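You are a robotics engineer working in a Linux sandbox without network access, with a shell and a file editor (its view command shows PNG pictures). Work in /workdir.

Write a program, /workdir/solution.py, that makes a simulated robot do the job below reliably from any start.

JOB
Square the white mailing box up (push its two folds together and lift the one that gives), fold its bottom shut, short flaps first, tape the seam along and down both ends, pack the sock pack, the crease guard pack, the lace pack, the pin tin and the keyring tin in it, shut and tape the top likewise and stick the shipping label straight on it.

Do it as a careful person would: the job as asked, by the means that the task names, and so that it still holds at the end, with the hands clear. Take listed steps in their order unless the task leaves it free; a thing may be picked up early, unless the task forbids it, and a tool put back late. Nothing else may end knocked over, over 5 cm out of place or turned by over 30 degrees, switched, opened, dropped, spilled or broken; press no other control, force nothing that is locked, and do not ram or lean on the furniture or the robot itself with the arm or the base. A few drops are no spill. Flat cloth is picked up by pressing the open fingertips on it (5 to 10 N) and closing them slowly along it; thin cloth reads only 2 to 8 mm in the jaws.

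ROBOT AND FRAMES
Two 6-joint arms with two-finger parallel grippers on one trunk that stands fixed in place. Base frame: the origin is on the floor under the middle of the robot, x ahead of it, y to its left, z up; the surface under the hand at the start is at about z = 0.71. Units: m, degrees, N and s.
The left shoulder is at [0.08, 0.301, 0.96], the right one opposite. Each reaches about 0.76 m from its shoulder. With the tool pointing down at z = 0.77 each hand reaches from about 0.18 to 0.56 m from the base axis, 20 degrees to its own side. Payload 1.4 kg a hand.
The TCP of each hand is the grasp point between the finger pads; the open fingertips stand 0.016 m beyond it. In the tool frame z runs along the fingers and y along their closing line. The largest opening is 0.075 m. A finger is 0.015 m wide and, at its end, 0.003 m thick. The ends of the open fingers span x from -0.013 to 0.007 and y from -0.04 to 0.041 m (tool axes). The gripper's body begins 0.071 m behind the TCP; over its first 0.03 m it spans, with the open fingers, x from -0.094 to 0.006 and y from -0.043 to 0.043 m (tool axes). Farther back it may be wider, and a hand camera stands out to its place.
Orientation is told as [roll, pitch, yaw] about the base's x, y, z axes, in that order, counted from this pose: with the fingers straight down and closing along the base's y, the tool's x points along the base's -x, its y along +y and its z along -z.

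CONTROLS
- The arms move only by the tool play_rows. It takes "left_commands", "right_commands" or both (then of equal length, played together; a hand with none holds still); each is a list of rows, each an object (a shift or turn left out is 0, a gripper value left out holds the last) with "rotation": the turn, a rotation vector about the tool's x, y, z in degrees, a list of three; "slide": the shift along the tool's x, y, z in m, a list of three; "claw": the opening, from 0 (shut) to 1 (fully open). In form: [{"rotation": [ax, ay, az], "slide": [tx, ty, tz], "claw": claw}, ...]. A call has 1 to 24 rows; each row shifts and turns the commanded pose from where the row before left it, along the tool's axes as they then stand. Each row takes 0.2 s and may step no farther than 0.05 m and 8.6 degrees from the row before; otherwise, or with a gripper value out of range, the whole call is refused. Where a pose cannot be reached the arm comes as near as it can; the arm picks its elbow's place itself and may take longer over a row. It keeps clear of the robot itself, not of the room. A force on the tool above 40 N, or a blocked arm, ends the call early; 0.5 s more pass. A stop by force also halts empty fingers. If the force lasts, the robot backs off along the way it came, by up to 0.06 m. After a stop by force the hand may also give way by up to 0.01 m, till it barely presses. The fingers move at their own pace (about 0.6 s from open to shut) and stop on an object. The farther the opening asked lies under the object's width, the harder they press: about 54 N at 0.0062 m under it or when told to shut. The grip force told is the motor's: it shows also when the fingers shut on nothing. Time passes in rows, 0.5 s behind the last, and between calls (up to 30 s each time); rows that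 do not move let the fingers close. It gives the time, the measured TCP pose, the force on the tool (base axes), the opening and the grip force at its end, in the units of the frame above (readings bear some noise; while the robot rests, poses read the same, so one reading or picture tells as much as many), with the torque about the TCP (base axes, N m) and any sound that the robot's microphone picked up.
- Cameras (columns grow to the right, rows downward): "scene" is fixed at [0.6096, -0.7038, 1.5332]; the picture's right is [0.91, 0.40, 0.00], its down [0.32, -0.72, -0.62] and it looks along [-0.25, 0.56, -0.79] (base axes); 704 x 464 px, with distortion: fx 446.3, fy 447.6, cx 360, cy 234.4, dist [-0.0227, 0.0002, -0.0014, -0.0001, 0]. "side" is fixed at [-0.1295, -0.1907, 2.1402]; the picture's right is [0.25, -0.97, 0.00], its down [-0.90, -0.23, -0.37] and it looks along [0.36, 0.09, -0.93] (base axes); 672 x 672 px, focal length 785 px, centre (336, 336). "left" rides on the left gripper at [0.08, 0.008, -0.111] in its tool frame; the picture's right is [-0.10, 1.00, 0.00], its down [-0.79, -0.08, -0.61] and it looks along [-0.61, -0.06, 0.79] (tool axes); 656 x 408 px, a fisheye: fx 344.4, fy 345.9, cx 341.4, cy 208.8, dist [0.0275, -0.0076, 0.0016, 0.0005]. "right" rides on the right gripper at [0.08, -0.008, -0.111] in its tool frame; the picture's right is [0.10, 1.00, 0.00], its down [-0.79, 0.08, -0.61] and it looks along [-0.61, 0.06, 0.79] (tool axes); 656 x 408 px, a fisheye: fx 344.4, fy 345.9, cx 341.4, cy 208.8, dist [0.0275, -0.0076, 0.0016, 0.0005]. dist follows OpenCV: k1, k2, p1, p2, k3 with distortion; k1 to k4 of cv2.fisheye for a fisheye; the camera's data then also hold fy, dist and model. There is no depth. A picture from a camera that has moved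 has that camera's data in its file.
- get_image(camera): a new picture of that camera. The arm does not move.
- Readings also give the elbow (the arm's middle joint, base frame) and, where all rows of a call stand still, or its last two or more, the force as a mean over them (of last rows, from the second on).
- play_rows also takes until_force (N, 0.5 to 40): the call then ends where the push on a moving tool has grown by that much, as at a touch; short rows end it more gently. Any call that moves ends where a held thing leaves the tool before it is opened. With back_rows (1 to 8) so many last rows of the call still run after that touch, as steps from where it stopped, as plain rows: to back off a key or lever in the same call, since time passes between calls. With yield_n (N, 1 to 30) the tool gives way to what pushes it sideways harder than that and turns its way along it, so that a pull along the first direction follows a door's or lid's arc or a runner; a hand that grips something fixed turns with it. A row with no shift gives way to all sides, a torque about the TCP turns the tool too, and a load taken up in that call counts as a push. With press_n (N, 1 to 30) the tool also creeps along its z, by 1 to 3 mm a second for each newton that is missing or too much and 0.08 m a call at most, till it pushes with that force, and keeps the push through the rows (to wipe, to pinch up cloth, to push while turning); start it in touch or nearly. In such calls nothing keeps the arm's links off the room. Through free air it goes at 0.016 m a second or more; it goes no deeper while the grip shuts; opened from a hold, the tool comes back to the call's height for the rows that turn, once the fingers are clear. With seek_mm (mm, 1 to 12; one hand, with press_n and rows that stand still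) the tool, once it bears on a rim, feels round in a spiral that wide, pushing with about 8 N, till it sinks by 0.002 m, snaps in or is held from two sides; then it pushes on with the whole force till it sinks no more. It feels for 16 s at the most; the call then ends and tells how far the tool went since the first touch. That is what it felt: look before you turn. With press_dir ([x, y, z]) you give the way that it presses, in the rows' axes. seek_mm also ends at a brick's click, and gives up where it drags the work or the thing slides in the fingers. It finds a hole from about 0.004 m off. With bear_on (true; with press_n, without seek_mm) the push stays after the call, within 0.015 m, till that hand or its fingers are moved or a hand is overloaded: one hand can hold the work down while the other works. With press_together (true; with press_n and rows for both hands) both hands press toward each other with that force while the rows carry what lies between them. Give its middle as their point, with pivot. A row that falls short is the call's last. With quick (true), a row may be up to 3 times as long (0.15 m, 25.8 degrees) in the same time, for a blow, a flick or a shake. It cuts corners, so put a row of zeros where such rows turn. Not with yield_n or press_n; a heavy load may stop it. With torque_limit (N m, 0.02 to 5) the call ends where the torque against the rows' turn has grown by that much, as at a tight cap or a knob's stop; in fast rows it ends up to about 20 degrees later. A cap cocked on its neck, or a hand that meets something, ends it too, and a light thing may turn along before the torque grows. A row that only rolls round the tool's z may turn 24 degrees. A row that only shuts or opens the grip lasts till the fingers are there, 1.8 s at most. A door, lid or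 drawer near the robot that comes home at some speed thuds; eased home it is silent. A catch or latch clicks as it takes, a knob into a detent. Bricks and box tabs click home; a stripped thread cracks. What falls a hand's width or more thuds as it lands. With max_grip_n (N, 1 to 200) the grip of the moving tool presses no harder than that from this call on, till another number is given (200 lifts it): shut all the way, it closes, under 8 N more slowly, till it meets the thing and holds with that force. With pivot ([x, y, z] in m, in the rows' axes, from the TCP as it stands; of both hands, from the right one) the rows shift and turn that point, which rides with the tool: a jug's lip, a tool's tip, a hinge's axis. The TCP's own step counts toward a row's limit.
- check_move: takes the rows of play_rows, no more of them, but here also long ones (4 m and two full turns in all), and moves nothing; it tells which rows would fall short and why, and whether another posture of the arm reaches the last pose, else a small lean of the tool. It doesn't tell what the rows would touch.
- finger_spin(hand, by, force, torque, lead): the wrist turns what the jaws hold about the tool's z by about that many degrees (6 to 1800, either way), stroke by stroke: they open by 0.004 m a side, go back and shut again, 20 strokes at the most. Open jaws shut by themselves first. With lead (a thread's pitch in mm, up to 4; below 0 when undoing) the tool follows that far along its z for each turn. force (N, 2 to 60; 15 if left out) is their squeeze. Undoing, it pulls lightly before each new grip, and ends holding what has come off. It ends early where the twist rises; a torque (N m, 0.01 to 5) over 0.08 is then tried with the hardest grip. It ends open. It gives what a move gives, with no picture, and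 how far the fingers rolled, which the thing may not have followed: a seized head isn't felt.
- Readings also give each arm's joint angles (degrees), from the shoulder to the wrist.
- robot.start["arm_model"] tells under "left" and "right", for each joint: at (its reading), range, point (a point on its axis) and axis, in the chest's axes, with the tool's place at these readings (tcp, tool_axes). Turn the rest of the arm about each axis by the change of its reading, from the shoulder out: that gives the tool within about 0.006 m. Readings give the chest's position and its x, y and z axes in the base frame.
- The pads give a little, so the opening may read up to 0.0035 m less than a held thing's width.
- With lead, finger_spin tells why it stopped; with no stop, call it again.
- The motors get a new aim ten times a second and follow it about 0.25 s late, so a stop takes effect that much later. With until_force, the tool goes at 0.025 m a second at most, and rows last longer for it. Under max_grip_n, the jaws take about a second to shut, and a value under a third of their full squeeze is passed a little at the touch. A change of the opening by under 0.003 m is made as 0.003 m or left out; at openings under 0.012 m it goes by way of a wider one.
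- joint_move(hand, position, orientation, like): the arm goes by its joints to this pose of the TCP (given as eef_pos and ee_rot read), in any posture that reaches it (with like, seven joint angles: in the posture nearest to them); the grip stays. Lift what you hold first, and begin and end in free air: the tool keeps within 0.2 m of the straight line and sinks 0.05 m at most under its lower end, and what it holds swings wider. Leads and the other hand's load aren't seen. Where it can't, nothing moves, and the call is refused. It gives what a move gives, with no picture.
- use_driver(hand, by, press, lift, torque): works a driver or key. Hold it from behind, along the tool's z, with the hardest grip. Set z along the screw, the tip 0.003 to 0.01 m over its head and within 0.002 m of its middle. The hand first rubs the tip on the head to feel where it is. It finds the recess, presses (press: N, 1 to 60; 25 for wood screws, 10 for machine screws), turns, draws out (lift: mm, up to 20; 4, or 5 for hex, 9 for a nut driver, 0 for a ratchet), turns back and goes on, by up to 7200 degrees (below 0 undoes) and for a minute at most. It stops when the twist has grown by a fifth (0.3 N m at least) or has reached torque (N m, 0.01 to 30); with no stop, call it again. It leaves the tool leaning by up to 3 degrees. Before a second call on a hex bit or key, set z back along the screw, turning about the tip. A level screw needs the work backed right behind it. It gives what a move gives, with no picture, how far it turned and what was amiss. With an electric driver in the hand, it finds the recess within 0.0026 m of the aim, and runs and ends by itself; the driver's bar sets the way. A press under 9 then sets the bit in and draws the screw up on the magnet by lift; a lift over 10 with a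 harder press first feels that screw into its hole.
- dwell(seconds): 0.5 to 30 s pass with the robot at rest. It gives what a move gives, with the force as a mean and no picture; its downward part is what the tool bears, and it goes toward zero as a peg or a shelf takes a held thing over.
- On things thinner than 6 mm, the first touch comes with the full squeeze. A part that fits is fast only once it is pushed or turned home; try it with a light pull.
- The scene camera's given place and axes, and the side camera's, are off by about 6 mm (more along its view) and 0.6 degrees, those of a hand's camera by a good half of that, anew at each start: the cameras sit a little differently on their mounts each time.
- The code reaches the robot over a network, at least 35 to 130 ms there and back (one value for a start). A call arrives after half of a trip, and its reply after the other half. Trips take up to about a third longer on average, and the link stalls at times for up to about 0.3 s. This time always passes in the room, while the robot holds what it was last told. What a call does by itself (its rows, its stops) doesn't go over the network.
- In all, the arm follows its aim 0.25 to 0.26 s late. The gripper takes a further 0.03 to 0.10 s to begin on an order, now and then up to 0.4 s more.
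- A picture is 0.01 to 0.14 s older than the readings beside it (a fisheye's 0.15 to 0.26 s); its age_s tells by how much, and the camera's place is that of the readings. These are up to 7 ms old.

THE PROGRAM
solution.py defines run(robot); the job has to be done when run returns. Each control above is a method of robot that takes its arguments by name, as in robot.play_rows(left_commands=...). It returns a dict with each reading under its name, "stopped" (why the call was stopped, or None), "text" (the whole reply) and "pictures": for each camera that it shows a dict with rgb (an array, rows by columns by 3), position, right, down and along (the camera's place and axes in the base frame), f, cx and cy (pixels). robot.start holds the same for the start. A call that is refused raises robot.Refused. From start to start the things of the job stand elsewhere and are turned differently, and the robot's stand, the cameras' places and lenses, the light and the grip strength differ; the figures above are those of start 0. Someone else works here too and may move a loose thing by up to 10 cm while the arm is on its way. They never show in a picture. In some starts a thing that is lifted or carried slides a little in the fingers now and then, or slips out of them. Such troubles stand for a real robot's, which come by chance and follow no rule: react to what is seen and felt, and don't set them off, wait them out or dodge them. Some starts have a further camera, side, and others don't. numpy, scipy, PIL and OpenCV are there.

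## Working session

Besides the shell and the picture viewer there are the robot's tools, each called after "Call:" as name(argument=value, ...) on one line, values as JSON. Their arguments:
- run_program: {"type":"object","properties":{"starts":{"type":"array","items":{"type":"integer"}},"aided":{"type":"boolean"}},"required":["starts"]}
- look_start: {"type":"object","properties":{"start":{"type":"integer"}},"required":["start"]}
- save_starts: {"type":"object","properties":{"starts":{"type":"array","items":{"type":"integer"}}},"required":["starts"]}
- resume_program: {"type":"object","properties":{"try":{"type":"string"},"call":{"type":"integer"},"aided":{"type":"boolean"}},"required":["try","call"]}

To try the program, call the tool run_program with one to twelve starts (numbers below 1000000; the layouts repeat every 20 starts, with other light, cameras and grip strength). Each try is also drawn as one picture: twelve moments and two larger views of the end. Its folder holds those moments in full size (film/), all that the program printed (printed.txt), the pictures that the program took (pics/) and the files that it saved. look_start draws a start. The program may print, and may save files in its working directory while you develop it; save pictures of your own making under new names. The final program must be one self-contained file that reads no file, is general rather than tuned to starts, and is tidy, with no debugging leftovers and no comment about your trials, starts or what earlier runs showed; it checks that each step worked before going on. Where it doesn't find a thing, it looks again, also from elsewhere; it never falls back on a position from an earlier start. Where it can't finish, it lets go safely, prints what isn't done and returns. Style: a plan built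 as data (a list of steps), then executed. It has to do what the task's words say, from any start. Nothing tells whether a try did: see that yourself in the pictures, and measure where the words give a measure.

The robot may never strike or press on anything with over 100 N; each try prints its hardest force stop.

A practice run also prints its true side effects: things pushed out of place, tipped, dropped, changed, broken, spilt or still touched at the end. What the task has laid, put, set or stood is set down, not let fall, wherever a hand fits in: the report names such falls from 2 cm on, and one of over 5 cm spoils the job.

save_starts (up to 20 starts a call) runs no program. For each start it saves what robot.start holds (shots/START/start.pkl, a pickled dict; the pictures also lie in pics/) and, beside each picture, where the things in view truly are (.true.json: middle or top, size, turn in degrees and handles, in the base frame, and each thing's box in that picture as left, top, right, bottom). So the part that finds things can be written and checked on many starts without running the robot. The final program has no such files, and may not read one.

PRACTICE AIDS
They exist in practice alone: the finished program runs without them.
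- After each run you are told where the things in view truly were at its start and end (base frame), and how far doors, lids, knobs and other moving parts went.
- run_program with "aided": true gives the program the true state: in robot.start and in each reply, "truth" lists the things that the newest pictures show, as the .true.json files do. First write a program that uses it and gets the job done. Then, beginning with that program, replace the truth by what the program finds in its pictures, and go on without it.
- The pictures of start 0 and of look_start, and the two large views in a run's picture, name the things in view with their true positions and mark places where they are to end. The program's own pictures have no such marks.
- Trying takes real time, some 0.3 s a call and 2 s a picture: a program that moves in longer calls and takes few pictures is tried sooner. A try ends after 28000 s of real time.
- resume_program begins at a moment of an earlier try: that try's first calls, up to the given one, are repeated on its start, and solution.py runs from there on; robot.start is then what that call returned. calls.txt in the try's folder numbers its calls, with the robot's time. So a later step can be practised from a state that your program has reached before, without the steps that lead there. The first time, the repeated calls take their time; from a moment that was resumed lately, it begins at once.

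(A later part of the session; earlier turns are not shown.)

```bash
cd /workdir && cat src/40_room.py src/52_sight.py src/53_find.py src/60_box.py
```

```text
# ---------------------------------------------------------------- shapes of the box, the arms and the room

CARD = 0.0035
LENGTH, WIDTH, HEIGHT, FLAP = 0.24, 0.17, 0.101, 0.0865
LEFT, RIGHT, NEAR, FAR = (1, 0), (-1, 0), (0, 1), (0, -1)
SHORT_SIDES, LONG_SIDES = (LEFT, RIGHT), (NEAR, FAR)
DECK = (HEIGHT + CARD) / 2


class Block:
    def __init__(self, pose, size):
        self.pose, self.half = pose, np.array(size, float) / 2

    def moved(self, pose):
        return Block(pose @ self.pose, 2 * self.half)

    def points(self, spacing=0.03):
        counts = 2 + (2 * self.half / spacing).astype(int)
        return self.pose(triple(*np.meshgrid(*map(np.linspace, -self.half, self.half, counts))).reshape(-1, 3))


def block_between(low, high):
    return Block(Pose((np.array(low) + high) / 2), np.array(high) - low)


def distances(blocks, points):
    """Signed distance of each point from the nearest block."""
    nearest = np.ones(points.shape[:-1])
    for block in blocks:
        beyond = np.abs((points - block.pose.p) @ block.pose.R) - block.half
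        x, y, z = np.moveaxis(beyond, -1, 0)
        outside = np.sqrt(np.maximum(x, 0) ** 2 + np.maximum(y, 0) ** 2 + np.maximum(z, 0) ** 2)
        nearest = np.minimum(nearest, outside + np.minimum(np.maximum(np.maximum(x, y), z), 0))
    return nearest


class Thing:
    """Something rigid: its pose, and blocks in its own axes that fill it."""

    def __init__(self, pose, parts):
        self.pose, self.parts = pose, parts

    def at(self, pose):
        other = copy(self)
        other.pose = pose
        return other

    def blocks(self):
        return [part.moved(self.pose) for part in self.parts]

    def points(self):
        return np.vstack([block.points() for block in self.blocks()])


class Box(Thing):
    """The mailing box. Its pose lies in its middle, with x along the length and z through the open ends.

    A side is (±1, 0) for a short wall and (0, ±1) for a long one; an end is -1 or 1, along z.
    `corner` is the angle between the walls, and a flap's angle is 0 when it is straight and 90 when it is shut."""

    def __init__(self, pose, corner=90.0):
        super().__init__(pose, [])
        self.corner, self.top_end = corner, 1
        self.flaps = {(side, end): 0.0 for side in SHORT_SIDES + LONG_SIDES for end in (-1, 1)}

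    @property
    def top(self):
        """The direction in which the top of the box points."""
        return self.top_end * self.pose.axis(2)

    def folded(self, sides, angle, end=1):
        other = copy(self)
        other.flaps = {**self.flaps, **{(side, end): angle for side in sides}}
        return other

    def upright(self):
        """The same box, told with its z up if it stands on its head."""
        if self.pose.R[2, 2] > -0.7:
            return self
        other = Box(self.pose @ Pose(R=rx(180)), 180 - self.corner)
        other.flaps = {(side, end): self.flaps[(side[0], -side[1]), -end] for side, end in self.flaps}
        other.top_end = -self.top_end
        return other

    def wall(self, side):
        """The middle of a wall's inner face, with x along the wall and y outward; its length and its height."""
        across = vec(cos(self.corner), sin(self.corner), 0)
        along = across * side[0] if side[0] else -X * side[1]
        centre = side[0] * LENGTH / 2 * X + side[1] * WIDTH / 2 * across
        frame = Pose(centre, np.column_stack([-along, cross(Z, -along), Z]))
        return self.pose @ frame, WIDTH if side[0] else LENGTH, HEIGHT - 2 * CARD * abs(side[0])

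    def flap(self, side, end, angle=None):
        """The middle of a flap's crease, with x along the crease, y outward and z toward the flap's edge."""
        frame, _, height = self.wall(side)
        angle = self.flaps[side, end] if angle is None else angle
        return frame @ Pose((0, CARD / 2, end * height / 2), ry(90 - 90 * end) @ rx(angle))

    def blocks(self):
        out = []
        for side in SHORT_SIDES + LONG_SIDES:
            frame, length, height = self.wall(side)
            out.append(Block(frame @ Pose(CARD / 2 * Y), (length, CARD, height)))
            out += [Block(self.flap(side, end) @ Pose(FLAP / 2 * Z), (length, CARD, FLAP)) for end in (-1, 1)]
        return out


ROBOT_BLOCKS = [block_between((-0.2, -0.433, 0.782), (0.168, 0.433, 0.858)), block_between((-0.2, -0.08, 0.7), (0.08, 0.08, 1.7)),
                *(Block(Pose(shoulder(hand) - 0.03 * Z), (0.13, 0.13, 0.15)) for hand in HANDS)]
# Balls that fill the hand, as x, y, z in the tool's axes and a radius; a finger's y counts from its pad.
FINGER_BALLS = np.array([(-0.009, 0.001, 0.012, 0.004), (0.003, 0.001, 0.012, 0.004), (-0.014, 0.005, -0.006, 0.006),
                         (0.002, 0.005, -0.006, 0.006), (-0.027, 0.01, -0.03, 0.01), (-0.002, 0.01, -0.03, 0.01),
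                         (-0.073, 0.017, -0.06, 0.014), (-0.04, 0.017, -0.06, 0.014), (-0.006, 0.017, -0.06, 0.014)])
HAND_BALLS = np.array([(x, y, -0.085, 0.016) for x in (-0.08, -0.044, -0.008) for y in (-0.03, 0.03)]
                      + [(-0.044, 0, z, 0.033) for z in (-0.11, -0.14, -0.175)] + [(0.025, 0, -0.11, 0.012), (0.08, 0, -0.111, 0.023)])
TIP_BALLS = 8


class Balls:
    """Balls that fill a thing: their centres, for one or many of its poses, and their radii."""

    def __init__(self, centres, radii):
        self.centres, self.radii = centres, radii

    def without_tips(self):
        return Balls(self.centres[..., TIP_BALLS:, :], self.radii[TIP_BALLS:])

    def seen_from(self, pose):
        back = pose.inverse()
        return Balls(self.centres @ np.swapaxes(back.R, -1, -2) + back.p[..., None, :], self.radii)

    def clear_of(self, blocks):
        return np.min(distances(blocks, self.centres) - self.radii, axis=-1)

    def apart_from(self, other):
        a, b = self.centres, other.centres
        squares = dot(a, a)[..., None] + dot(b, b)[..., None, :] - 2 * a @ np.swapaxes(b, -1, -2)
        return np.min(np.sqrt(np.maximum(squares, 0)) - self.radii[:, None] - other.radii, axis=(-1, -2))


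def arm_balls(arm, q, width, held=None):
    """An arm from the fingertips to the elbow, with the balls of a held thing (tool axes and radius)."""
    tool, points, axes = chain(arm.hand, q + arm.offsets)
    fingers = np.repeat(FINGER_BALLS + (0, width / 2, 0, 0), 2, axis=0)
    fingers[::2, 1] *= -1
    hand = np.vstack([fingers, HAND_BALLS] + ([] if held is None else [held]))
    elbow, wrist, neck = (points[..., k:k + 1, :] for k in (2, 3, 4))
    centres = np.concatenate([hand[:, :3] @ np.swapaxes(tool.R, -1, -2) + tool.p[..., None, :],
                              neck + 0.066 * SIDE[arm.hand] * axes[..., 4:5, :], (neck + wrist) / 2,
                              wrist + np.linspace(0, 1, 6)[:, None] * (elbow - wrist)], axis=-2)
    return Balls(centres @ arm.base.R.T + arm.base.p, np.concatenate([hand[:, 3], [0.04, 0.04], np.full(6, 0.046)]))


def touching(point, inward, R, width=0.0):
    """The tool pose whose fingertips, centred on a point of a surface, just touch that surface."""
    reach = 0.01 * np.abs(dot(R[..., 0], inward)) + (width / 2 + 0.003) * np.abs(dot(R[..., 1], inward))
    return Pose(point - rotated(R, TIP) - times(reach, inward), R)


def search(score, low, high, count=500, rounds=7):
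    """The parameters between low and high with the best score, and that score. score takes rows of parameters."""
    random = np.random.default_rng(0)
    low, high = np.array(low, float), np.array(high, float)
    tried = random.uniform(low, high, (3 * count, len(low)))
    scores = score(tried)
    for k in range(rounds):
        best = np.argsort(-scores)[:max(3, 24 >> k)]
        fresh = tried[random.choice(best, count)] + random.normal(size=(count, len(low))) * (high - low) * 0.12 * 0.68 ** k
        fresh = np.clip(fresh, low, high)
        tried, scores = np.vstack([tried[best], fresh]), np.concatenate([scores[best], score(fresh)])
    return tried[np.argmax(scores)], scores.max()


# ---------------------------------------------------------------- looking at things

def viewpoint(bench, hand, points, azimuth, elevation, others):
    """A free pose from which the hand's camera sees most of the points, from about this direction."""
    arm, lens, blocks = bench.body.arms[hand], bench.body.lenses[hand], bench.obstacles()
    centre = (points.min(axis=0) + points.max(axis=0)) / 2
    distance = 0.14 + 1.2 * np.linalg.norm(points - centre, axis=1).max()
    mask = lens.open_mask().astype(np.float32) / 255

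    def cameras(rows):
        around, above, farther, roll, across, down = np.moveaxis(rows, -1, 0)
        back = rz(azimuth + around) @ ry(-elevation - above)
        return Pose(centre + times(distance + farther, back[..., 0]), back @ ry(-90) @ rz(roll) @ ry(across) @ rx(down))

    def score(rows):
        camera = cameras(rows[:, None])
        q = arm.roughly(camera[:, 0] @ arm.mount.inverse())
        balls = bench.balls(hand, q, 0.075)
        room = np.min([joint_margin(q) / 8, balls.clear_of(blocks) / 0.045, balls.apart_from(others) / 0.06], axis=0)
        seen = sample(mask, lens.pixels(camera.inverse()(points))).mean(axis=1)
        return 2 * np.minimum(room, 1) + seen - np.abs(rows[:, :3]) @ vec(0.004, 0.006, 1.5) - np.abs(q - arm.goal).max(axis=1) / 1000

    high = vec(50, 25, 0.08, 180, 35, 25)
    best, quality = search(score, -high, high, count=200)
    note('viewpoint', hand, best.round(2), quality, verbose=1) #DEV
    if quality < 1:
        raise Failed(f'the {hand} hand finds no place to look from')
    return cameras(best) @ arm.mount.inverse()


def look_over(bench, points, directions):
    """Bring hands to where they see the points from their directions (azimuth, elevation), and take pictures."""
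    points, targets = points[::1 + len(points) // 60], {}
    standing = {hand: bench.balls(hand) for hand in HANDS}
    for hand, direction in directions.items():
        other = OTHER[hand]
        idle = bench.balls(other, bench.body.arms[other].roughly(placed(other, *REST)))
        targets[hand] = viewpoint(bench, hand, points, *direction, idle if other in directions and other not in targets else standing[other])
        standing[hand] = bench.balls(hand, bench.body.arms[hand].roughly(targets[hand]))
    bench.travel(targets, claw=0.075, rest=3)
    return glance(bench, [*directions])


def glance(bench, hands=HANDS):
    return [bench.body.look(name) for name in (*hands, 'scene')]


# ---------------------------------------------------------------- finding things (stand-in)

def survey_table(bench): return DEV['eyes'].survey_table(bench)
def find(bench, name): return DEV['eyes'].find(bench, name)
def confirm(bench, name): return DEV['eyes'].confirm(bench, name)
def look_at_label(bench): return DEV['eyes'].look_at_label(bench)
def look_at_grip(bench): return DEV['eyes'].look_at_grip(bench, 'right')


# ---------------------------------------------------------------- turning the box over

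CLAMP_FORCE, CLAMP_WIDTH, FIRM_LEAN = 8.0, 0.04, 15.0


def resting(box, centre, R):
    """The pose of the box when it has these axes and touches the table."""
    return Pose((*centre[:2], TABLE - box.at(Pose(R=R)).points()[:, 2].min()), R)


class Carry:
    """The way of the box, just above the table, between fingertips on its short walls.

    It comes down `tilted` on an edge, and from there it twists between the fingertips to its goal while the wrists stay up."""

    def __init__(self, bench, tilted, goal, most_lean, most_rise):
        start, self.most_lean, self.most_rise = bench.box.pose, most_lean, most_rise
        distance, angle = start.gap(tilted)
        self.share = np.r_[0, 0, np.linspace(0, 1, 4 * int(max(angle / 9, distance / 0.03, 1)) + 1), 1, 1, 1]
        steps = [resting(bench.box, step.p, step.R) for step in map(partial(start.toward, tilted), self.share[:-2])] + [goal] * 2
        self.poses = Pose([step.p for step in steps], np.array([step.R for step in steps]))
        self.poses.p[2:-3, 2] += 0.012
        self.inward, self.paths, self.margin = {}, {}, 1.0
        for hand in HANDS:
            self.plan(bench, hand, np.clip(start.R[2].round() + tilted.R[2].round(), -1, 1))

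    def plan(self, bench, hand, up):
        """The fingertips bear high up on the wall. They carry weight only while they stand nearly square to it."""
        poses, share = self.poses, self.share
        end = np.sign(poses[0].axis(0)[1]) * SIDE[hand]
        inward = self.inward[hand] = -end * poses.axis(0)
        spots = poses((end * (LENGTH / 2 + CARD), 0.05 * up[1], 0))
        spots[[0, -1]] -= 0.018 * inward[[0, -1]]
        frames = poses.R.copy()
        frames[-2:] = turn(0.7 * poses[-3].gap(poses[-1])[1] * cross(Z, inward[-1])) @ frames[-3]
        blocks, own = bench.obstacles('box'), bench.box.at(Pose()).blocks()

        def tools(rows, at=slice(None)):
            spin, first, bulge, last = rows.T[..., None]
            lean = first + (last - first) * share[at] + 4 * bulge * share[at] * (1 - share[at])
            R = frames[at] @ rx(spin) @ ry(np.clip(lean, -self.most_lean, self.most_lean) - 90 * end)
            rise = up[2] * (self.most_rise - (CLAMP_WIDTH / 2 + 0.003) * np.abs(sin(spin)) - 0.008 * np.abs(cos(spin)))
            return touching(spots[at] + times(rise, poses[at].axis(2)), inward[at], R, CLAMP_WIDTH)

        def score(rows, at=np.r_[0, 1, 4:len(share) - 4:4, -3, -2, -1]):
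            q = bench.body.arms[hand].roughly(tools(rows, at))
            balls = bench.balls(hand, q, CLAMP_WIDTH)
            margins = joint_margin(q) / 8, balls.clear_of(blocks) / 0.015, balls.without_tips().seen_from(poses[at]).clear_of(own) / 0.008
            slant = np.maximum(np.abs(rows[:, 1:]).max(axis=1) - FIRM_LEAN, 0)
            return np.minimum(np.min(margins, axis=(0, 2)), 1) - np.abs(np.diff(q, axis=1)).max(axis=(1, 2)) / 300 - slant / 60

        span = vec(180, self.most_lean, 8, self.most_lean)
        best, margin = search(score, -span, span, count=200)
        note('clamp', hand, best.round(), margin) #DEV
        self.paths[hand], self.margin = tools(best[None])[0], min(self.margin, margin)

    def run(self, bench):
        if self.margin < -0.6:
            raise Failed('the hands cannot clamp the box where it is')
        body = bench.body

        def tools(at):
            return {hand: path[at] for hand, path in self.paths.items()}

        def pushes(at, force, lift):
            return {hand: force * inward[at] + lift * Z for hand, inward in self.inward.items()}

        bench.travel(tools(0), claw=CLAMP_WIDTH)
        confirm(bench, 'box')
        body.settle(HANDS)
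        body.move(tools(1), step=0.007)
        body.move(tools(1), pushes(1, CLAMP_FORCE, 0.55), rest=2)
        body.must(body.follow(tools(slice(2, -2)), pushes(slice(2, -2), CLAMP_FORCE, 0.55), rest=1))
        body.move(tools(-2), pushes(-2, CLAMP_FORCE / 2, -1), step=0.007)
        body.withdraw(pushes(-1, -0.018, 0))
        bench.box = bench.box.at(self.poses[-1]).upright()


def work_spot(bench, box):
    """Where the box stands best when it is this way up, as the pose of its footprint.

    Bottom up it stands so high that the tape gun reaches both its ends only along one line."""
    edge, leaflet = bench.things['table'].pose.p[0], bench.things['leaflet'].pose.p[0]
    middle = np.mean([bench.things[name].pose.p[1] for name in BOARDS])
    x = min(max(0.365, edge + 0.105), leaflet - (0.15 if box.top[0] > 0.7 else 0.105))
    y = 0.8 * (x - 0.42) if box.top[2] < -0.7 else np.clip(middle + 0.07, -0.02, 0.02)
    return Pose((x, y, TABLE), rz(90 + heading(vec(x - 0.06, y)) / 2 + 4 * (box.top[2] < -0.7)))


def box_is_placed(bench):
    return is_near(bench.box.pose, work_spot(bench, bench.box), 0.022, 7)


def shift_box(bench):
    spot, start = work_spot(bench, bench.box), bench.box.pose
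    goal = resting(bench.box, spot.p, spot.R @ rz(-heading(start.axis(0))) @ start.R)
    Carry(bench, goal, goal, 50, 0.025).run(bench)


def roll_box(bench):
    """Tip the box over by a quarter turn, away from the robot; or first shift it, if the hands have no room for that."""
    start = bench.box.pose
    rolled = rx(90) @ rz(-heading(start.axis(0))) @ start.R
    spot = work_spot(bench, bench.box.at(Pose(R=rz(90) @ rolled)))
    goal = resting(bench.box, spot.p, spot.R @ rolled)
    depth = WIDTH / 2 + CARD if abs(rolled[2, 2]) > 0.7 else HEIGHT / 2 + FLAP
    tilted = goal.turned(turn(-(8 if goal.p[2] > start.p[2] else 20) * spot.axis(0)), spot(depth * Y))
    carry = Carry(bench, tilted, goal, FIRM_LEAN, 0.039)
    if carry.margin > 0.1 or box_is_placed(bench):
        carry.run(bench)
    else:
        shift_box(bench)
```

```bash
cd /workdir && cat src/55_square.py src/62_flaps.py
```

```text
# ---------------------------------------------------------------- squaring the flat box up

SQUARED = 102.0


def tip_at(point, R):
    return Pose(point - rotated(R, TIP), R)


def lying(x, y, angle):
    """The pose of the flat box whose length has this heading."""
    return Pose(triple(x, y, TABLE + 0.0065), rz(angle) @ rx(90))


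def flat_spot(bench):
    """Where the flat box is best squared: between the boards, with room for the hands, and with room to rise."""
    boards = [Block(block.pose, 2 * block.half + Z) for name in BOARDS for block in bench.things[name].blocks()]
    leaflet, edge, things = bench.things['leaflet'].blocks(), bench.things['table'].pose.p[0], bench.obstacles('box', 'table', *BOARDS)
    flat = Box(lying(0, 0, 90), 178)
    folds, inside = Folds(flat), flat.pose.inverse()
    outline = inside(np.vstack([flat.points(), folds.frame(times(vec(0.015, -LENGTH - WIDTH - 0.015), Y))]) * (1, 1, 0) + TABLE * Z)
    risen = inside(folds.box(90).points())
    tools = {'left': inside @ folds.stop(SQUARED), 'right': inside @ folds.tool(-LENGTH - WIDTH - 0.014, 0, 0)}

    def score(rows):
        poses = lying(*rows.T[..., None])
        rooms = [distances(boards + leaflet, poses(outline)), distances(ROBOT_BLOCKS + leaflet, poses(risen)) + 0.006]
        rooms += [bench.balls(hand, bench.body.arms[hand].roughly(poses @ tool), 0).clear_of(things) + 0.004 for hand, tool in tools.items()]
        x, y, angle = rows.T
        facing = 90 + angle_of(x - 0.06, y + WIDTH / 2) / 2
        room = sum(np.minimum(part.min(axis=1) / 0.012, 1) for part in rooms)
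        return room - 4 * np.abs(x - max(0.35, edge + 0.1)) - 3 * np.abs(y + 0.1) - np.abs(angle - facing) / 60

    return lying(*search(score, (0.27, -0.22, 82), (0.47, 0.1, 100), count=80)[0])


def is_near(pose, goal, distance, angle):
    return np.linalg.norm((pose.p - goal.p)[:2]) < distance and abs(wrap(heading(pose.axis(0)) - heading(goal.axis(0)))) < angle


def flat_box_is_placed(bench):
    return bench.box.corner < 170 or is_near(bench.box.pose, flat_spot(bench), 0.009, 2.5)


def drag_box(bench):
    """Slide the flat box over the table under the fingertips of both hands."""
    body, start, goal = bench.body, bench.box.pose, flat_spot(bench)
    ahead = np.clip(0.37 - (start.p[0] + goal.p[0]) / 2, -0.1, 0.1)
    way = [start, *straight(start, goal, 0.008, 2, least=4)]
    paths = {hand: [tip_at(pose((0.11 * SIDE[hand], 0.002, ahead)), rz(heading(pose.axis(0)) - 90) @ tool_axes(-8 * SIDE[hand]))
                    for pose in way] for hand in HANDS}
    bench.travel({hand: path[0].shifted(0.04 * Z) for hand, path in paths.items()}, claw=0)
    confirm(bench, 'box')
    body.move({hand: path[0] for hand, path in paths.items()}, step=0.012)
    body.move({hand: path[0] for hand, path in paths.items()}, dict.fromkeys(HANDS, -5 * Z))
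    body.must(body.follow(paths, {hand: 2 * unit(path[-1].p - path[0].p + 1e-6) - 5 * Z for hand, path in paths.items()}, rest=1))
    for _ in range(2):
        body.stay(HANDS, rest=1)
        body.move({hand: body.goal(hand).shifted(-body.arms[hand].miss * (1, 1, 0)) for hand in HANDS},
                  {hand: body.arms[hand].push for hand in HANDS}, step=0.005, rest=1)
    body.withdraw(dict.fromkeys(HANDS, 0.04 * Z))
    bench.box = bench.box.at(goal)


class Folds:
    """The ground plan of the lying box: the origin is under the fold that stays down, y points away from the other."""

    def __init__(self, box):
        along = unit(box.pose.axis(0) * (1, 1, 0))
        corner = box.wall(FAR)[0].p + LENGTH / 2 * along
        self.frame = Pose((*corner[:2], TABLE), rz(heading(along) - 90))

    def slide(self, by):
        self.frame = self.frame @ Pose(by * Y)

    def box(self, angle):
        """The box whose walls have come up by this angle."""
        centre = (self.rising(angle) + (0, CARD)) / 2
        return Box(self.frame @ Pose((0, *centre), rz(90) @ rx(90)), 180 - angle)

    def tool(self, y, z, tilt):
        """Shut fingers whose inner edge is at this place, the hand leaning to the left by `tilt`."""
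        R = tool_axes(-tilt)
        edge = -0.003 * R[:, 1] * (1 if y > -0.05 else -1)
        return self.frame @ tip_at(vec(0, y, z) - edge, R)

    def stop(self, angle):
        """The left fingertips against the fold that stays down. The hand leans away from the wall as that comes up."""
        return self.tool(0, np.interp(angle, (65, 95), (0.003, 0.012)), np.interp(angle, (45, SQUARED), (30, 46)))

    def lifter(self, angle, by=(0, 0)):
        """The right fingertips on the fold that gives."""
        return self.tool(*self.rising(angle) + by, np.interp(angle, (20, 90), (-35, -22)))

    def force(self, y, z):
        return self.frame.R @ vec(0, y, z)

    @staticmethod
    def rising(angle):
        """Where the fold that gives is, when its wall has come up by this angle."""
        return vec(-LENGTH - WIDTH * cos(angle), CARD + WIDTH * sin(angle))


def tip_gap(body):
    return np.linalg.norm(body.pose('left')(TIP) - body.pose('right')(TIP))


def squeeze_folds(body, folds, left, right, force, **options):
    way = unit(folds.frame(CARD * Z) - right(TIP))
    push = {'left': -force * way * (1, 1, 0) - 3 * Z, 'right': force * way}
    body.must(body.move({'left': left, 'right': right}, push, step=0.008, swing=3, **options))


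def part_folds(bench, folds, height):
    """Push the folds together, lifting the one that gives, until the walls part.

    The fingertips' edges must bear on the middle of the folds: on the outer corners they would hold the box shut."""
    body, span, stop = bench.body, LENGTH + WIDTH, folds.stop(0)
    beside = partial(folds.tool, -span - 0.014)
    bench.travel({'left': stop.shifted(0.05 * Z), 'right': beside(0.05, 0)}, claw=0)
    confirm(bench, 'box')
    body.move({'left': stop.shifted(0.012 * Z), 'right': beside(0.012, 0)})
    body.settle(HANDS)
    body.move({'left': stop, 'right': beside(0, 0)}, dict.fromkeys(HANDS, -3 * Z), step=0.005, rest=1)
    height += np.clip(body.pose('right')(TIP)[2] - TABLE, -0.003, 0.003)
    note('touch', body.pose('left')(TIP)[2] - TABLE - 0.0015, body.pose('right')(TIP)[2] - TABLE) #DEV
    body.move({'right': beside(height, 0)}, step=0.005)
    body.settle(['right'], 0.0007)
    body.move({'right': folds.tool(-span, height, 0)}, step=0.004)
    squeeze_folds(body, folds, stop, folds.tool(-span, height, 0), 5, rest=1)
    lifted = partial(folds.tool, -span * cos(7), height + span * sin(7))
    squeeze_folds(body, folds, stop, lifted(0), 6)
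    squeeze_folds(body, folds, stop, lifted(-35), 7, rest=1)
    flat = tip_gap(body)
    for force in (11, 14, 17, 20, 23):
        squeeze_folds(body, folds, stop, lifted(-35), force, rest=3)
        note('press', force, flat - tip_gap(body), body.arms['left'].force[1], body.arms['right'].force[1]) #DEV
        if body.arms['left'].force[1] - body.arms['right'].force[1] < 8:
            raise Failed('the fingertips slipped off the folds')
        if flat - tip_gap(body) > 0.0025:
            return
    raise Failed('the folds did not give')


def catch_folds(bench, folds, angle):
    """Put the fingertips to the folds of a box that is partly open."""
    stop = folds.stop(angle)
    bench.travel({'left': stop.shifted(folds.force(0.025, 0.035)), 'right': folds.lifter(angle, (-0.03, 0.01))}, claw=0)
    confirm(bench, 'box')
    bench.body.move({'left': stop.shifted(folds.force(0.01, 0.004))}, step=0.012)
    bench.body.settle(HANDS)
    squeeze_folds(bench.body, folds, stop, folds.lifter(angle), 0)


def raise_walls(body, folds, start):
    """Carry the fold that gives along its arc to past square, where the right hand alone can hold it."""
    for angle in np.linspace(start, SQUARED, int((SQUARED - start) / 13) + 2)[1:]:
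        squeeze_folds(body, folds, folds.stop(angle), folds.lifter(angle), np.interp(angle, (20, 40, 60, 100), (10, 7, 5, 4)))
    body.move({'right': folds.lifter(SQUARED)}, {'right': folds.force(2.5, -12)}, rest=1)
    body.move({'left': folds.tool(0.05, 0.07, 46)})
    body.move({'left': folds.tool(0.17, 0.1, 38)})


def bend_over(body, folds, seconds):
    """With the right fingertips on the risen fold, hold the walls far past square, so that the creases take a set."""
    arm, angles = body.arms['right'], between(SQUARED, 135, 3)
    body.follow({'right': map(folds.lifter, angles)}, {'right': stretched([arm.push, folds.force(1.5, -10)], len(angles))}, rest=1)
    note('bent', (folds.frame.inverse()(arm.pose(TIP))), arm.force) #DEV
    body.call('dwell', seconds=seconds)
    folds.slide(np.clip(folds.frame.inverse()(arm.pose(TIP))[1] - folds.rising(135)[0] + 0.003, -0.03, 0.06))
    body.follow({'right': [folds.lifter(angle, (0, 0.002)) for angle in between(135, 91, 4)]})
    body.move({'right': folds.lifter(90, (-0.03, 0.03))})


def square_box(bench):
    folds, angle = Folds(bench.box), 180 - bench.box.corner
    folds.slide(0.006)
    if angle < 10:
        part_folds(bench, folds, (0.0095, 0.0105, 0.0085)[bench.attempt % 3])
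    else:
        catch_folds(bench, folds, angle)
    bench.box = folds.box(60)
    raise_walls(bench.body, folds, max(angle, 20))
    bend_over(bench.body, folds, 16)
    bench.box = folds.box(90)


def box_is_square(bench):
    return bench.box.corner < 98


# ---------------------------------------------------------------- folding the flaps

FLAP_SET, OVER_BEND, TUCK = 0.61, 153.0, 50.0
SEAM_WIDTH, SEAM_FORCE = 0.046, 13.0


def leaning(toward, angle, camera):
    """Tool axes of a hand that points down and leans toward a side, with its camera on a given side."""
    return axes_from(-Z * cos(angle) - unit(toward) * sin(angle), camera)


def between(first, last, step):
    return np.linspace(first, last, int(np.max(np.abs(np.subtract(last, first))) / step) + 2)


class Sweep(NamedTuple):
    """Shut fingertips that follow an upper flap round its crease, `aside` from the flap's middle."""
    box: Box
    side: tuple
    axes: np.ndarray
    aside: np.ndarray = 0 * Z

    def inward(self, angles):
        return -self.box.flap(self.side, 1, angles).axis(1)

    def poses(self, angles, gap=0.0):
        spot = self.box.flap(self.side, 1, angles)((0, CARD / 2 + gap, 0.068)) + self.aside
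        return touching(spot, self.inward(angles), self.axes)

    def reached(self, tool):
        angles = np.arange(-90.0, 170.0)
        return angles[np.argmin(np.linalg.norm(self.poses(angles)(TIP) - tool(TIP), axis=-1))]


def sweep_flaps(body, sweeps, limits, force):
    """Push flaps, one for each hand, to their limits, evenly so that the light box stays where it is.

    A hand that lags gets more force and no farther aim, since its fingertips would slide down to the crease."""
    aims = {hand: sweep.box.flaps[sweep.side, 1] for hand, sweep in sweeps.items()}
    starts, forces = dict(aims), dict.fromkeys(sweeps, force)
    body.move({hand: sweep.poses(aims[hand]) for hand, sweep in sweeps.items()}, step=0.008)
    for _ in range(36):
        reached = {hand: sweep.reached(body.pose(hand)) for hand, sweep in sweeps.items()}
        note('sweep', *aims.values(), '|', *reached.values(), '|', *forces.values(), verbose=1) #DEV
        behind = min((angle - starts[hand] for hand, angle in reached.items() if angle < limits[hand] - 4), default=None)
        if behind is None:
            return
        paths, pushes = {}, {}
        for hand, sweep in sweeps.items():
            forces[hand] = np.clip(forces[hand] + np.clip((aims[hand] - reached[hand] - 2) / 5, -1, 1), force / 2, 2.2 * force)
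            angles = np.linspace(aims[hand], np.clip(starts[hand] + behind + (10 if behind < 55 else 22), aims[hand], limits[hand]), 4)[1:]
            paths[hand], aims[hand] = sweep.poses(angles), angles[-1]
            pushes[hand] = times(forces[hand] * np.clip((angles - starts[hand]) / 15, 0, 1), sweep.inward(angles))
        body.must(body.follow(paths, pushes))
    raise Failed('a flap is jammed')


def crease_flaps(bench, sweeps, limits, force):
    """Fold two opposite flaps in, hold them until their creases take a set, and let them spring back."""
    body = bench.body
    bench.travel({hand: sweep.poses(bench.box.flaps[sweep.side, 1], 0.02) for hand, sweep in sweeps.items()}, claw=0)
    confirm(bench, 'box')
    body.settle(HANDS, 0.003)
    sweep_flaps(body, sweeps, limits, force)
    body.call('dwell', seconds=10)
    clear = {hand: FLAP_SET * limit - 10 for hand, limit in limits.items()}
    body.follow({hand: sweep.poses(between(limits[hand], clear[hand], 10), 0.004) for hand, sweep in sweeps.items()})
    body.move({hand: sweep.poses(clear[hand], 0.02) for hand, sweep in sweeps.items()})
    for hand, sweep in sweeps.items():
        bench.box = bench.box.folded([sweep.side], FLAP_SET * (limits[hand] - 3))


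def fold_short_flaps(left_limit, bench):
    """Bent far enough into the box, a short flap comes back to lie flat."""
    outward = {hand: SIDE[hand] * bench.box.pose.axis(0) for hand in HANDS}
    sweeps = {hand: Sweep(bench.box, side, leaning(outward[hand], 30, outward[hand])) for hand, side in zip(HANDS, SHORT_SIDES)}
    crease_flaps(bench, sweeps, {'left': left_limit, 'right': OVER_BEND}, 3.5)


def fold_long_flaps(bench):
    along, toward = bench.box.pose.axis(0), bench.box.pose.axis(1)
    sweeps = {'left': Sweep(bench.box, NEAR, leaning(along + 0.6 * toward, 36, along)),
              'right': Sweep(bench.box, FAR, leaning(-along - 0.25 * toward, 36, -along))}
    angles = vec(-20, 10, 50, 88)
    boxes = [bench.box.folded(LONG_SIDES, max(angle, 0)) for angle in angles]
    for hand, sweep in sweeps.items():
        other = OTHER[hand]
        others = bench.balls(other, bench.body.arms[other].roughly(sweeps[other].poses(angles)), 0)
        axes = bench.posture(hand, lambda axes: sweep._replace(axes=axes).poses(angles), boxes, sweep.axes, (25, 12, 30), others=others)
        sweeps[hand] = sweep._replace(axes=axes)
    crease_flaps(bench, sweeps, dict.fromkeys(HANDS, 88.0), 6.0)


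def pinched(box, angles, axes):
    """The right hand's pose on the right corner of the far flap; `axes` count from the flap's."""
    return box.flap(FAR, 1, angles) @ Pose((LENGTH / 2 - 0.022, 0, FLAP - 0.016), axes)


def tuck_far_flap(bench):
    """Turn the far flap over the left short one, which the left hand holds flat; from then on it keeps that flap down.

    A push with one hand would send the box away, so the right hand pinches the flap and turns it."""
    body, box = bench.body, bench.box
    angles, along = np.linspace(0, TUCK, 4), box.pose.axis(0)
    boxes = [box.folded([FAR], angle) for angle in angles]
    axes = bench.posture('right', partial(pinched, box, angles), boxes, axes_from(vec(-sin(35), 0, -cos(35)), X), (25, 0, 0), 0.01)
    short, grip = Sweep(box, LEFT, leaning(along, 30, along), 0.025 * box.pose.axis(1)), pinched(box, 0.0, axes)
    bench.travel({'right': grip @ Pose(-0.045 * Z), 'left': short.poses(box.flaps[LEFT, 1], 0.025)}, claw={'left': 0, 'right': 0.03})
    confirm(bench, 'box')
    body.settle(['right'])
    body.move({'right': grip}, step=0.012)
    body.grip(['right'], 0)
    sweep_flaps(body, {'left': short}, {'left': 98.0}, 3.5)
    body.must(body.follow({'right': pinched(box, between(0, TUCK, 4), axes)}, {'right': -3 * Z}, rest=2))
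    body.call('dwell', seconds=8)
    body.follow({'right': pinched(box, between(TUCK, FLAP_SET * TUCK, 5), axes)})
    body.grip(['right'], 0.02)
    body.move({'left': short.poses(90.0, 0.05), 'right': body.goal('right') @ Pose(-0.05 * Z)}, step=0.012)
    bench.box = box.folded([LEFT], 86.0).folded([FAR], FLAP_SET * TUCK)


def press_seam(bench, place):
    """With one finger on each long flap, the left hand presses both shut, `place` to the left of the middle."""
    body, box = bench.body, bench.box
    outward = box.pose.axis(0)
    shut = touching(box.pose((place, 0, DECK)), -Z, leaning(outward, 14, outward))
    bench.travel({'left': shut.shifted(0.07 * Z)}, claw=0.066)
    confirm(bench, 'box')
    body.settle(['left'])
    body.move({'left': shut.shifted(0.04 * Z)}, step=0.01)
    body.move({'left': shut.shifted(0.022 * Z)}, {'left': -SEAM_FORCE / 2 * Z}, step=0.005, claw=SEAM_WIDTH)
    body.move({'left': shut}, {'left': -SEAM_FORCE * Z}, step=0.005, rest=2)
    bench.box = box.folded(LONG_SIDES, 90.0)


def flaps_are_past(sides, angle, bench):
    return all(bench.box.flaps[side, 1] > angle for side in sides)
```

```bash
cd /workdir && cat src/70_pack.py src/75_label.py src/90_plan.py
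```

```text
# ---------------------------------------------------------------- packing

class Goods(NamedTuple):
    """A thing to pack: its size, and its place on the floor of the box or on the thing under it."""
    size: tuple
    round: bool
    place: tuple
    under: str = None


# Two rows, as long as the hand fits in only lengthwise, and far enough left for the right flap to bend into the box.
GOODS = {'sock pack': Goods((0.115, 0.052, 0.038), False, (0.017, 0.029)),
         'crease guard pack': Goods((0.1, 0.05, 0.034), False, (0.019, -0.039)),
         'lace pack': Goods((0.085, 0.042, 0.026), False, (0.002, 0.007), 'sock pack'),
         'pin tin': Goods((0.05, 0.05, 0.026), True, (-0.026, 0), 'crease guard pack'),
         'keyring tin': Goods((0.054, 0.054, 0.022), True, (0.03, 0), 'crease guard pack')}
FLOOR = CARD - HEIGHT / 2
PACK_FORCE = 14


class Item(Thing):
    """One of the goods as it lies: z is up and x along its longer side."""

    def __init__(self, pose, size, round):
        self.size, self.round = np.array(size), round
        super().__init__(pose, [Block(Pose(R=rz(angle)), self.size * (0.95, 0.52, 1)) for angle in (0, 60, 120)] if round else [Block(Pose(), size)])

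    def balls(self):
        radius = self.size[1:].max() / 2
        return np.column_stack([times(np.linspace(-1, 1, 3) * (self.size[0] / 2 - radius), X), np.full(3, radius)])


def plan_packing(bench, name, spot):
    """The left hand's grasp in a thing's axes, the thing's pose once it is grasped, and the hand's poses down to a spot in the box.

    The hand reaches a far thing only at a slant; the shutting fingers then tip that thing on its edge."""
    item, box, arm = bench.things[name], bench.box, bench.body.arms['left']
    length, width, height = item.size
    blocks = bench.obstacles(name)
    goods = [block for other in GOODS if other != name for block in bench.things[other].blocks()]
    rises = vec(0.215 - spot[2] + FLOOR, 0.12, 0.05, 0)

    def on_edge(angle):
        return height / 2 * cos(angle) + width / 2 * np.abs(sin(angle))

    def plan(rows):
        spin, pitch, slant, along, flip, skew, lean, shift, aside, reach = rows.T[..., None]
        spin = spin if item.round else 180 * (np.abs(spin) > 90)
        slant = np.sign(slant) * np.maximum(np.abs(slant) - 10, 0) * (not item.round)
        depth = np.minimum(0.024 + 0.02 * np.abs(sin(slant)), height - 0.003 - 0.01 * np.abs(sin(pitch)) - 0.012 * np.abs(sin(slant)))
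        grasp = Pose(R=rz(spin)) @ tip_at(triple(along * (length - width), 0, height / 2 - depth), tool_axes(0, pitch))
        held = item.pose @ Pose(triple(0, 0, on_edge(slant) - height / 2), rx(slant))
        laid = box.pose @ Pose(spot + triple(shift, aside, on_edge(lean) + rises), rx(-lean) @ rz(skew + 180 * (flip > 0) - spin)) @ grasp
        outward = cross(unit((box.pose.p - shoulder('left')) * (1, 1, 0)), Z)
        tilts = turn(times(reach * vec(1, 0.3, 0, 0), outward).reshape(-1, 3)).reshape(laid.R.shape[:1] + (4, 3, 3))
        return grasp, held, Pose(laid.p, tilts @ laid.R)

    def score(rows):
        grasp, held, laid = plan(rows)
        taking, laying = arm.roughly((held @ grasp).shifted(times(vec(0.07, 0), Z))), arm.roughly(laid)
        hand, inside = bench.balls('left', taking, opening(item)), bench.balls('left', laying, width + 0.01)
        margins = [joint_margin(taking) / 10, hand.without_tips().clear_of(blocks) / 0.012, hand.clear_of(goods) / 0.008,
                   hand.clear_of(ROBOT_BLOCKS) / 0.012 - 0.9,
                   joint_margin(laying) / 10, inside.without_tips().clear_of(blocks) / 0.006, inside.clear_of(goods) / 0.004 + 0.5]
        cost = np.abs(rows) @ vec(0, 0.012, 0.015, 0.5, 0, 0.03, 0.02, 25, 50, 0.003)
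        return np.minimum(np.concatenate(margins, axis=1).min(axis=1), 1.2) - cost

    high = vec(180, 25, 38, 0.3, 1, 5, 22, 0.006, 0.004, 35)
    best, margin = search(score, np.r_[-high[:-1], 0], high, count=400, rounds=9)
    note('packing', name, (best * (1, 1, 1, 1, 1, 1, 1, 1000, 1000, 1)).round(1), margin) #DEV
    if margin < -1.5:
        raise Failed(f'no way to take the {name} and lay it in the box')
    grasp, held, laid = plan(best[None])
    return grasp[0, 0], held[0, 0], laid[0]


def opening(item):
    return min(item.size[1] + 0.025, 0.075)


def spot_for(bench, name):
    """Where the middle of a thing's underside is to be, in the axes of the box."""
    goods = GOODS[name]
    if goods.under is None:
        return vec(*goods.place, FLOOR)
    under = bench.things[goods.under]
    return bench.box.pose.inverse()(under.pose.p) + (*goods.place, under.size[2] / 2)


def take_item(bench, name, grasp, held):
    body, item, taken = bench.body, bench.things[name], held @ grasp
    bench.travel({'left': taken.shifted(0.06 * Z)}, claw=opening(item))
    confirm(bench, name)
    body.move({'left': taken.shifted(0.03 * Z)})
    body.settle(['left'])
    body.move({'left': taken}, step=0.01)
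    body.grip(['left'], 0, PACK_FORCE)
    bench.things[name] = item.at(held)
    bench.load('left', Load(name, grasp, item.size[1], item.balls(), contact=grasp(TIP)))
    bench.keep_hold('left')
    body.must(body.move({'left': taken.shifted(0.07 * Z)}, step=0.015))
    bench.keep_hold('left')


def set_item_down(bench, path, lying):
    """Lower the thing in the left hand along poses, let go of it, and rise the same way."""
    body, load = bench.body, bench.loads['left']
    for pose in path[1:-1]:
        body.must(body.move({'left': pose}, step=0.018))
    body.settle(['left'])
    body.move({'left': path[-1]}, step=0.008, rest=1)
    note('laid', body.arms['left'].width, body.arms['left'].miss * 1000) #DEV
    body.grip(['left'], load.width + 0.01)
    bench.load('left', None)
    bench.things[load.name] = bench.things[load.name].at(lying)
    for pose in path[-2::-1]:
        body.move({'left': pose}, step=0.02)


def put_item_back(bench):
    load = bench.loads['left']
    lying = bench.things[load.name].pose
    path = [(lying @ load.grip).shifted(rise * Z) for rise in (0.07, 0.02, 0)]
    bench.travel({'left': path[0]})
    set_item_down(bench, path, lying)


def pack(name, bench):
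    spot, box = spot_for(bench, name), bench.box
    grasp, held, laid = plan_packing(bench, name, spot)
    bench.retire(['right'])
    take_item(bench, name, grasp, held)
    bench.travel({'left': laid[0]})
    bench.body.settle(['left'], 0.003)
    confirm(bench, 'box')
    bench.keep_hold('left')
    lying = laid[3] @ grasp.inverse()
    set_item_down(bench, list(laid), Pose((*lying.p[:2], box.pose(spot)[2] + bench.things[name].size[2] / 2), rz(heading(lying.axis(0)))))


def is_packed(name, bench):
    return not bench.holder(name) and np.all(np.abs(bench.box.pose.inverse()(bench.things[name].pose.p)) < vec(LENGTH, WIDTH, HEIGHT) / 2)


# ---------------------------------------------------------------- the label

# The feeder's axes are those of the label on it: x points away from the end that hangs over.
LABEL_LENGTH, LABEL_WIDTH, LABEL_BITE, LABEL_DROOP, LABEL_SLOPE = 0.114, 0.076, 0.013, 6.0, 32.0
FEEDER_PARTS = [block_between((-0.033, -0.06, -0.075), (0.085, 0.06, 0))]
LABEL_PLACE = Pose((0, -0.045, DECK))
LABEL_BALLS = np.array([(x, y, z, 0.02) for x, z in ((0.0, 0), (0.045, -0.01)) for y in (-0.022, 0.022)])


def label_axes(slope):
    return axes_from(vec(cos(slope), 0, -sin(slope)), Y)


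def take_label(bench):
    """Pinch the end that hangs over the feeder and peel the label off."""
    find(bench, FEEDER)
    body, label, arm, blocks = bench.body, bench.things[FEEDER].pose, bench.body.arms['right'], bench.obstacles(FEEDER)
    pinch = (LABEL_BITE - LABEL_LENGTH / 2) * X

    def room(slope):
        q = arm.roughly(label @ tip_at(pinch, label_axes(slope)) @ Pose([0 * Z, -0.035 * Z]))
        return min(joint_margin(q).min() / 8, bench.balls('right', q, 0.04).clear_of(blocks).min() / 0.012, 1) - slope / 200

    grip = label @ tip_at(pinch, label_axes(max(range(40, 66, 5), key=room)))
    bench.travel({'right': grip @ Pose(-0.035 * Z)}, claw=0.036)
    confirm(bench, FEEDER)
    body.settle(['right'])
    body.move({'right': grip}, step=0.008)
    body.settle(['right'])
    body.grip(['right'], 0)
    body.move({'right': grip.shifted(0.11 * Z)}, step=0.008, rest=2)
    bench.load('right', Load('label', tip_at(pinch, label_axes(0)), 0.001, LABEL_BALLS, contact=pinch))


def label_hanging(place, angle):
    """The hand that holds the label at this angle to the box, with the free end in its place."""
    free = LABEL_LENGTH - LABEL_BITE - 0.001
    return place @ tip_at(triple(LABEL_LENGTH / 2 - free * cos(angle), 0, free * sin(angle)), label_axes(LABEL_SLOPE))


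def dab(body, spots, width):
    """Press on one spot after another. Wiping would drag the box along."""
    heights, forces = np.tile([0.007, 0.007, 0, 0, 0, 0], len(spots)), np.tile([0, 0, 3, 7, 7, 3], len(spots))
    poses = [spots[k // 6].shifted(height * Z) for k, height in enumerate(heights)]
    body.move({'left': poses[0].shifted(0.005 * Z)}, claw=width, rest=1)
    body.follow({'left': poses}, {'left': times(-forces, Z)})


def stick_label(bench):
    """Set the free end down first, lower the rest, hold it with the left hand while the right one leaves, and press it on."""
    body, place = bench.body, bench.box.pose @ LABEL_PLACE
    along, start = place.axis(0), LABEL_SLOPE + LABEL_DROOP
    pressing = partial(touching, place(times(np.linspace(0.045, -0.047, 7), X)), -Z)
    spots = list(pressing(bench.posture('left', pressing, [bench.box], leaning(along, 5, along), (25, 0, 0), 0.056, push=-7 * Z)))
    first = label_hanging(place, start)
    bench.travel({'right': first.shifted(0.05 * Z), 'left': spots[0].shifted(0.06 * Z + 0.04 * along)}, claw={'left': 0.05, 'right': 0})
    confirm(bench, 'box')
    body.move({'right': first.shifted(0.012 * Z)}, step=0.01)
    body.settle(['right'])
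    body.move({'right': first}, step=0.003, rest=1)
    body.follow({'right': label_hanging(place, np.linspace(start, 7, 12))}, rest=2)
    body.move({'left': spots[0].shifted(0.012 * Z)}, step=0.02)
    body.move({'left': spots[0]}, step=0.006)
    body.move({'left': spots[0]}, {'left': -7 * Z}, rest=1)
    body.grip(['right'], 0.012)
    bench.load('right', None)
    body.move({'right': body.goal('right').shifted(-0.04 * along + 0.005 * Z)}, step=0.005, rest=1)
    body.move({'right': body.goal('right').shifted(-0.08 * along + 0.06 * Z)})
    body.withdraw({'left': 0.012 * Z})
    for width, way in (0.056, spots), (0.02, spots[::-1]):
        dab(body, way, width)
        body.withdraw({'left': 0.012 * Z})
    body.withdraw({'left': 0.04 * Z})


# ---------------------------------------------------------------- the plan

class Step(NamedTuple):
    """An aim, the action that reaches it, the look that follows, the test of what was seen, and what must hold before."""
    aim: str
    act: Callable
    look: Callable
    reached: Callable
    needs: tuple = ()
    tries: int = 4


def look_at_box(bench):
    find(bench, 'box')


def look_at_gun(bench):
    if not bench.holder(GUN):
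        find(bench, GUN)


def look_at_item(name, bench):
    if bench.holder(name):
        put_item_back(bench)
    find(bench, name)


GUN_HOME = Step('put the tape gun back', return_gun, look_at_gun, gun_is_home)
GUN_READY = Step('take the tape gun', fetch_gun, look_at_gun, gun_is_ready)
IN_PLACE = Step('set the box on the work spot', shift_box, look_at_box, box_is_placed, (GUN_HOME,))
FLAT_IN_PLACE = Step('draw the flat box to the work spot', drag_box, look_at_box, flat_box_is_placed)
SQUARE = Step('square the box up', square_box, look_at_box, box_is_square, (FLAT_IN_PLACE,), tries=7)
LABEL_READY = Step('take the label', take_label, look_at_label, lambda bench: bench.holder('label'))


def turning(aim, reached, *needs):
    return Step(aim, roll_box, look_at_box, reached, needs, tries=6)


def taping_steps(end, *before):
    long_flaps = Step(f'fold the long {end} flaps', fold_long_flaps, look_at_box, partial(flaps_are_past, LONG_SIDES, 42), (IN_PLACE, *before))
    tack = Step(f'tack the {end} flaps down', tack_seam, look_at_box, partial(flaps_are_past, LONG_SIDES, 82), (IN_PLACE, GUN_READY))
    return [long_flaps, tack, Step(f'tape the {end} seam', tape_seam, look_at_box, lambda bench: bench.taped, (tack, IN_PLACE, GUN_READY)), GUN_HOME]


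PLAN = [
    Step('find the things on the table', survey_table, lambda bench: None, lambda bench: bench.homes, tries=2),
    SQUARE,
    turning('turn the box bottom up', lambda bench: bench.box.top[2] < -0.9, SQUARE),
    Step('fold the short bottom flaps', partial(fold_short_flaps, OVER_BEND), look_at_box, partial(flaps_are_past, SHORT_SIDES, 84), (IN_PLACE,)),
    *taping_steps('bottom'),
    turning('tip the box on its side', lambda bench: bench.box.top[2] > -0.5),
    turning('turn the box top up', lambda bench: bench.box.top[2] > 0.9),
    *(Step(f'pack the {name}', partial(pack, name), partial(look_at_item, name), partial(is_packed, name), (IN_PLACE,), tries=5) for name in GOODS),
    Step('fold the short top flaps', partial(fold_short_flaps, 105.0), look_at_box,
         lambda bench: flaps_are_past([RIGHT], 84, bench) and flaps_are_past([LEFT], 50, bench), (IN_PLACE,)),
    Step('tuck the far flap over the short ones', tuck_far_flap, look_at_box, partial(flaps_are_past, [FAR], 20), (IN_PLACE,)),
    *taping_steps('top'),
    Step('stick the label on', stick_label, look_at_label, lambda bench: bench.labelled, (IN_PLACE, LABEL_READY), tries=3),
]


def achieve(bench, step):
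    """Act and look until the step's aim is seen to be reached."""
    for attempt in range(step.tries):
        if step.reached(bench):
            return
        for need in step.needs:
            achieve(bench, need)
        bench.attempt = attempt
        begin(bench, step.aim) #DEV
        try:
            step.act(bench)
        except Failed as trouble:
            print(f'{step.aim}: {trouble}')
            bench.back_off()
        step.look(bench)
    if not step.reached(bench):
        raise Failed(f'could not {step.aim}')


def clear_hands(bench):
    """Set down what the hands still hold, and take them away from the work."""
    for attempt in range(2):
        with suppress(Failed):
            if attempt:
                bench.back_off()
            if bench.holder(GUN):
                return_gun(bench)
            if bench.loads['left']:
                put_item_back(bench)
            bench.retire()
            return


def run(robot):
    bench = Bench(Body(robot))
    for done, step in enumerate(PLAN):
        try:
            achieve(bench, step)
        except (Failed, robot.Refused) as trouble:
            print(f'Stopped: {trouble}. Not done: {"; ".join(rest.aim for rest in PLAN[done:])}.')
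            break
    clear_hands(bench)
```

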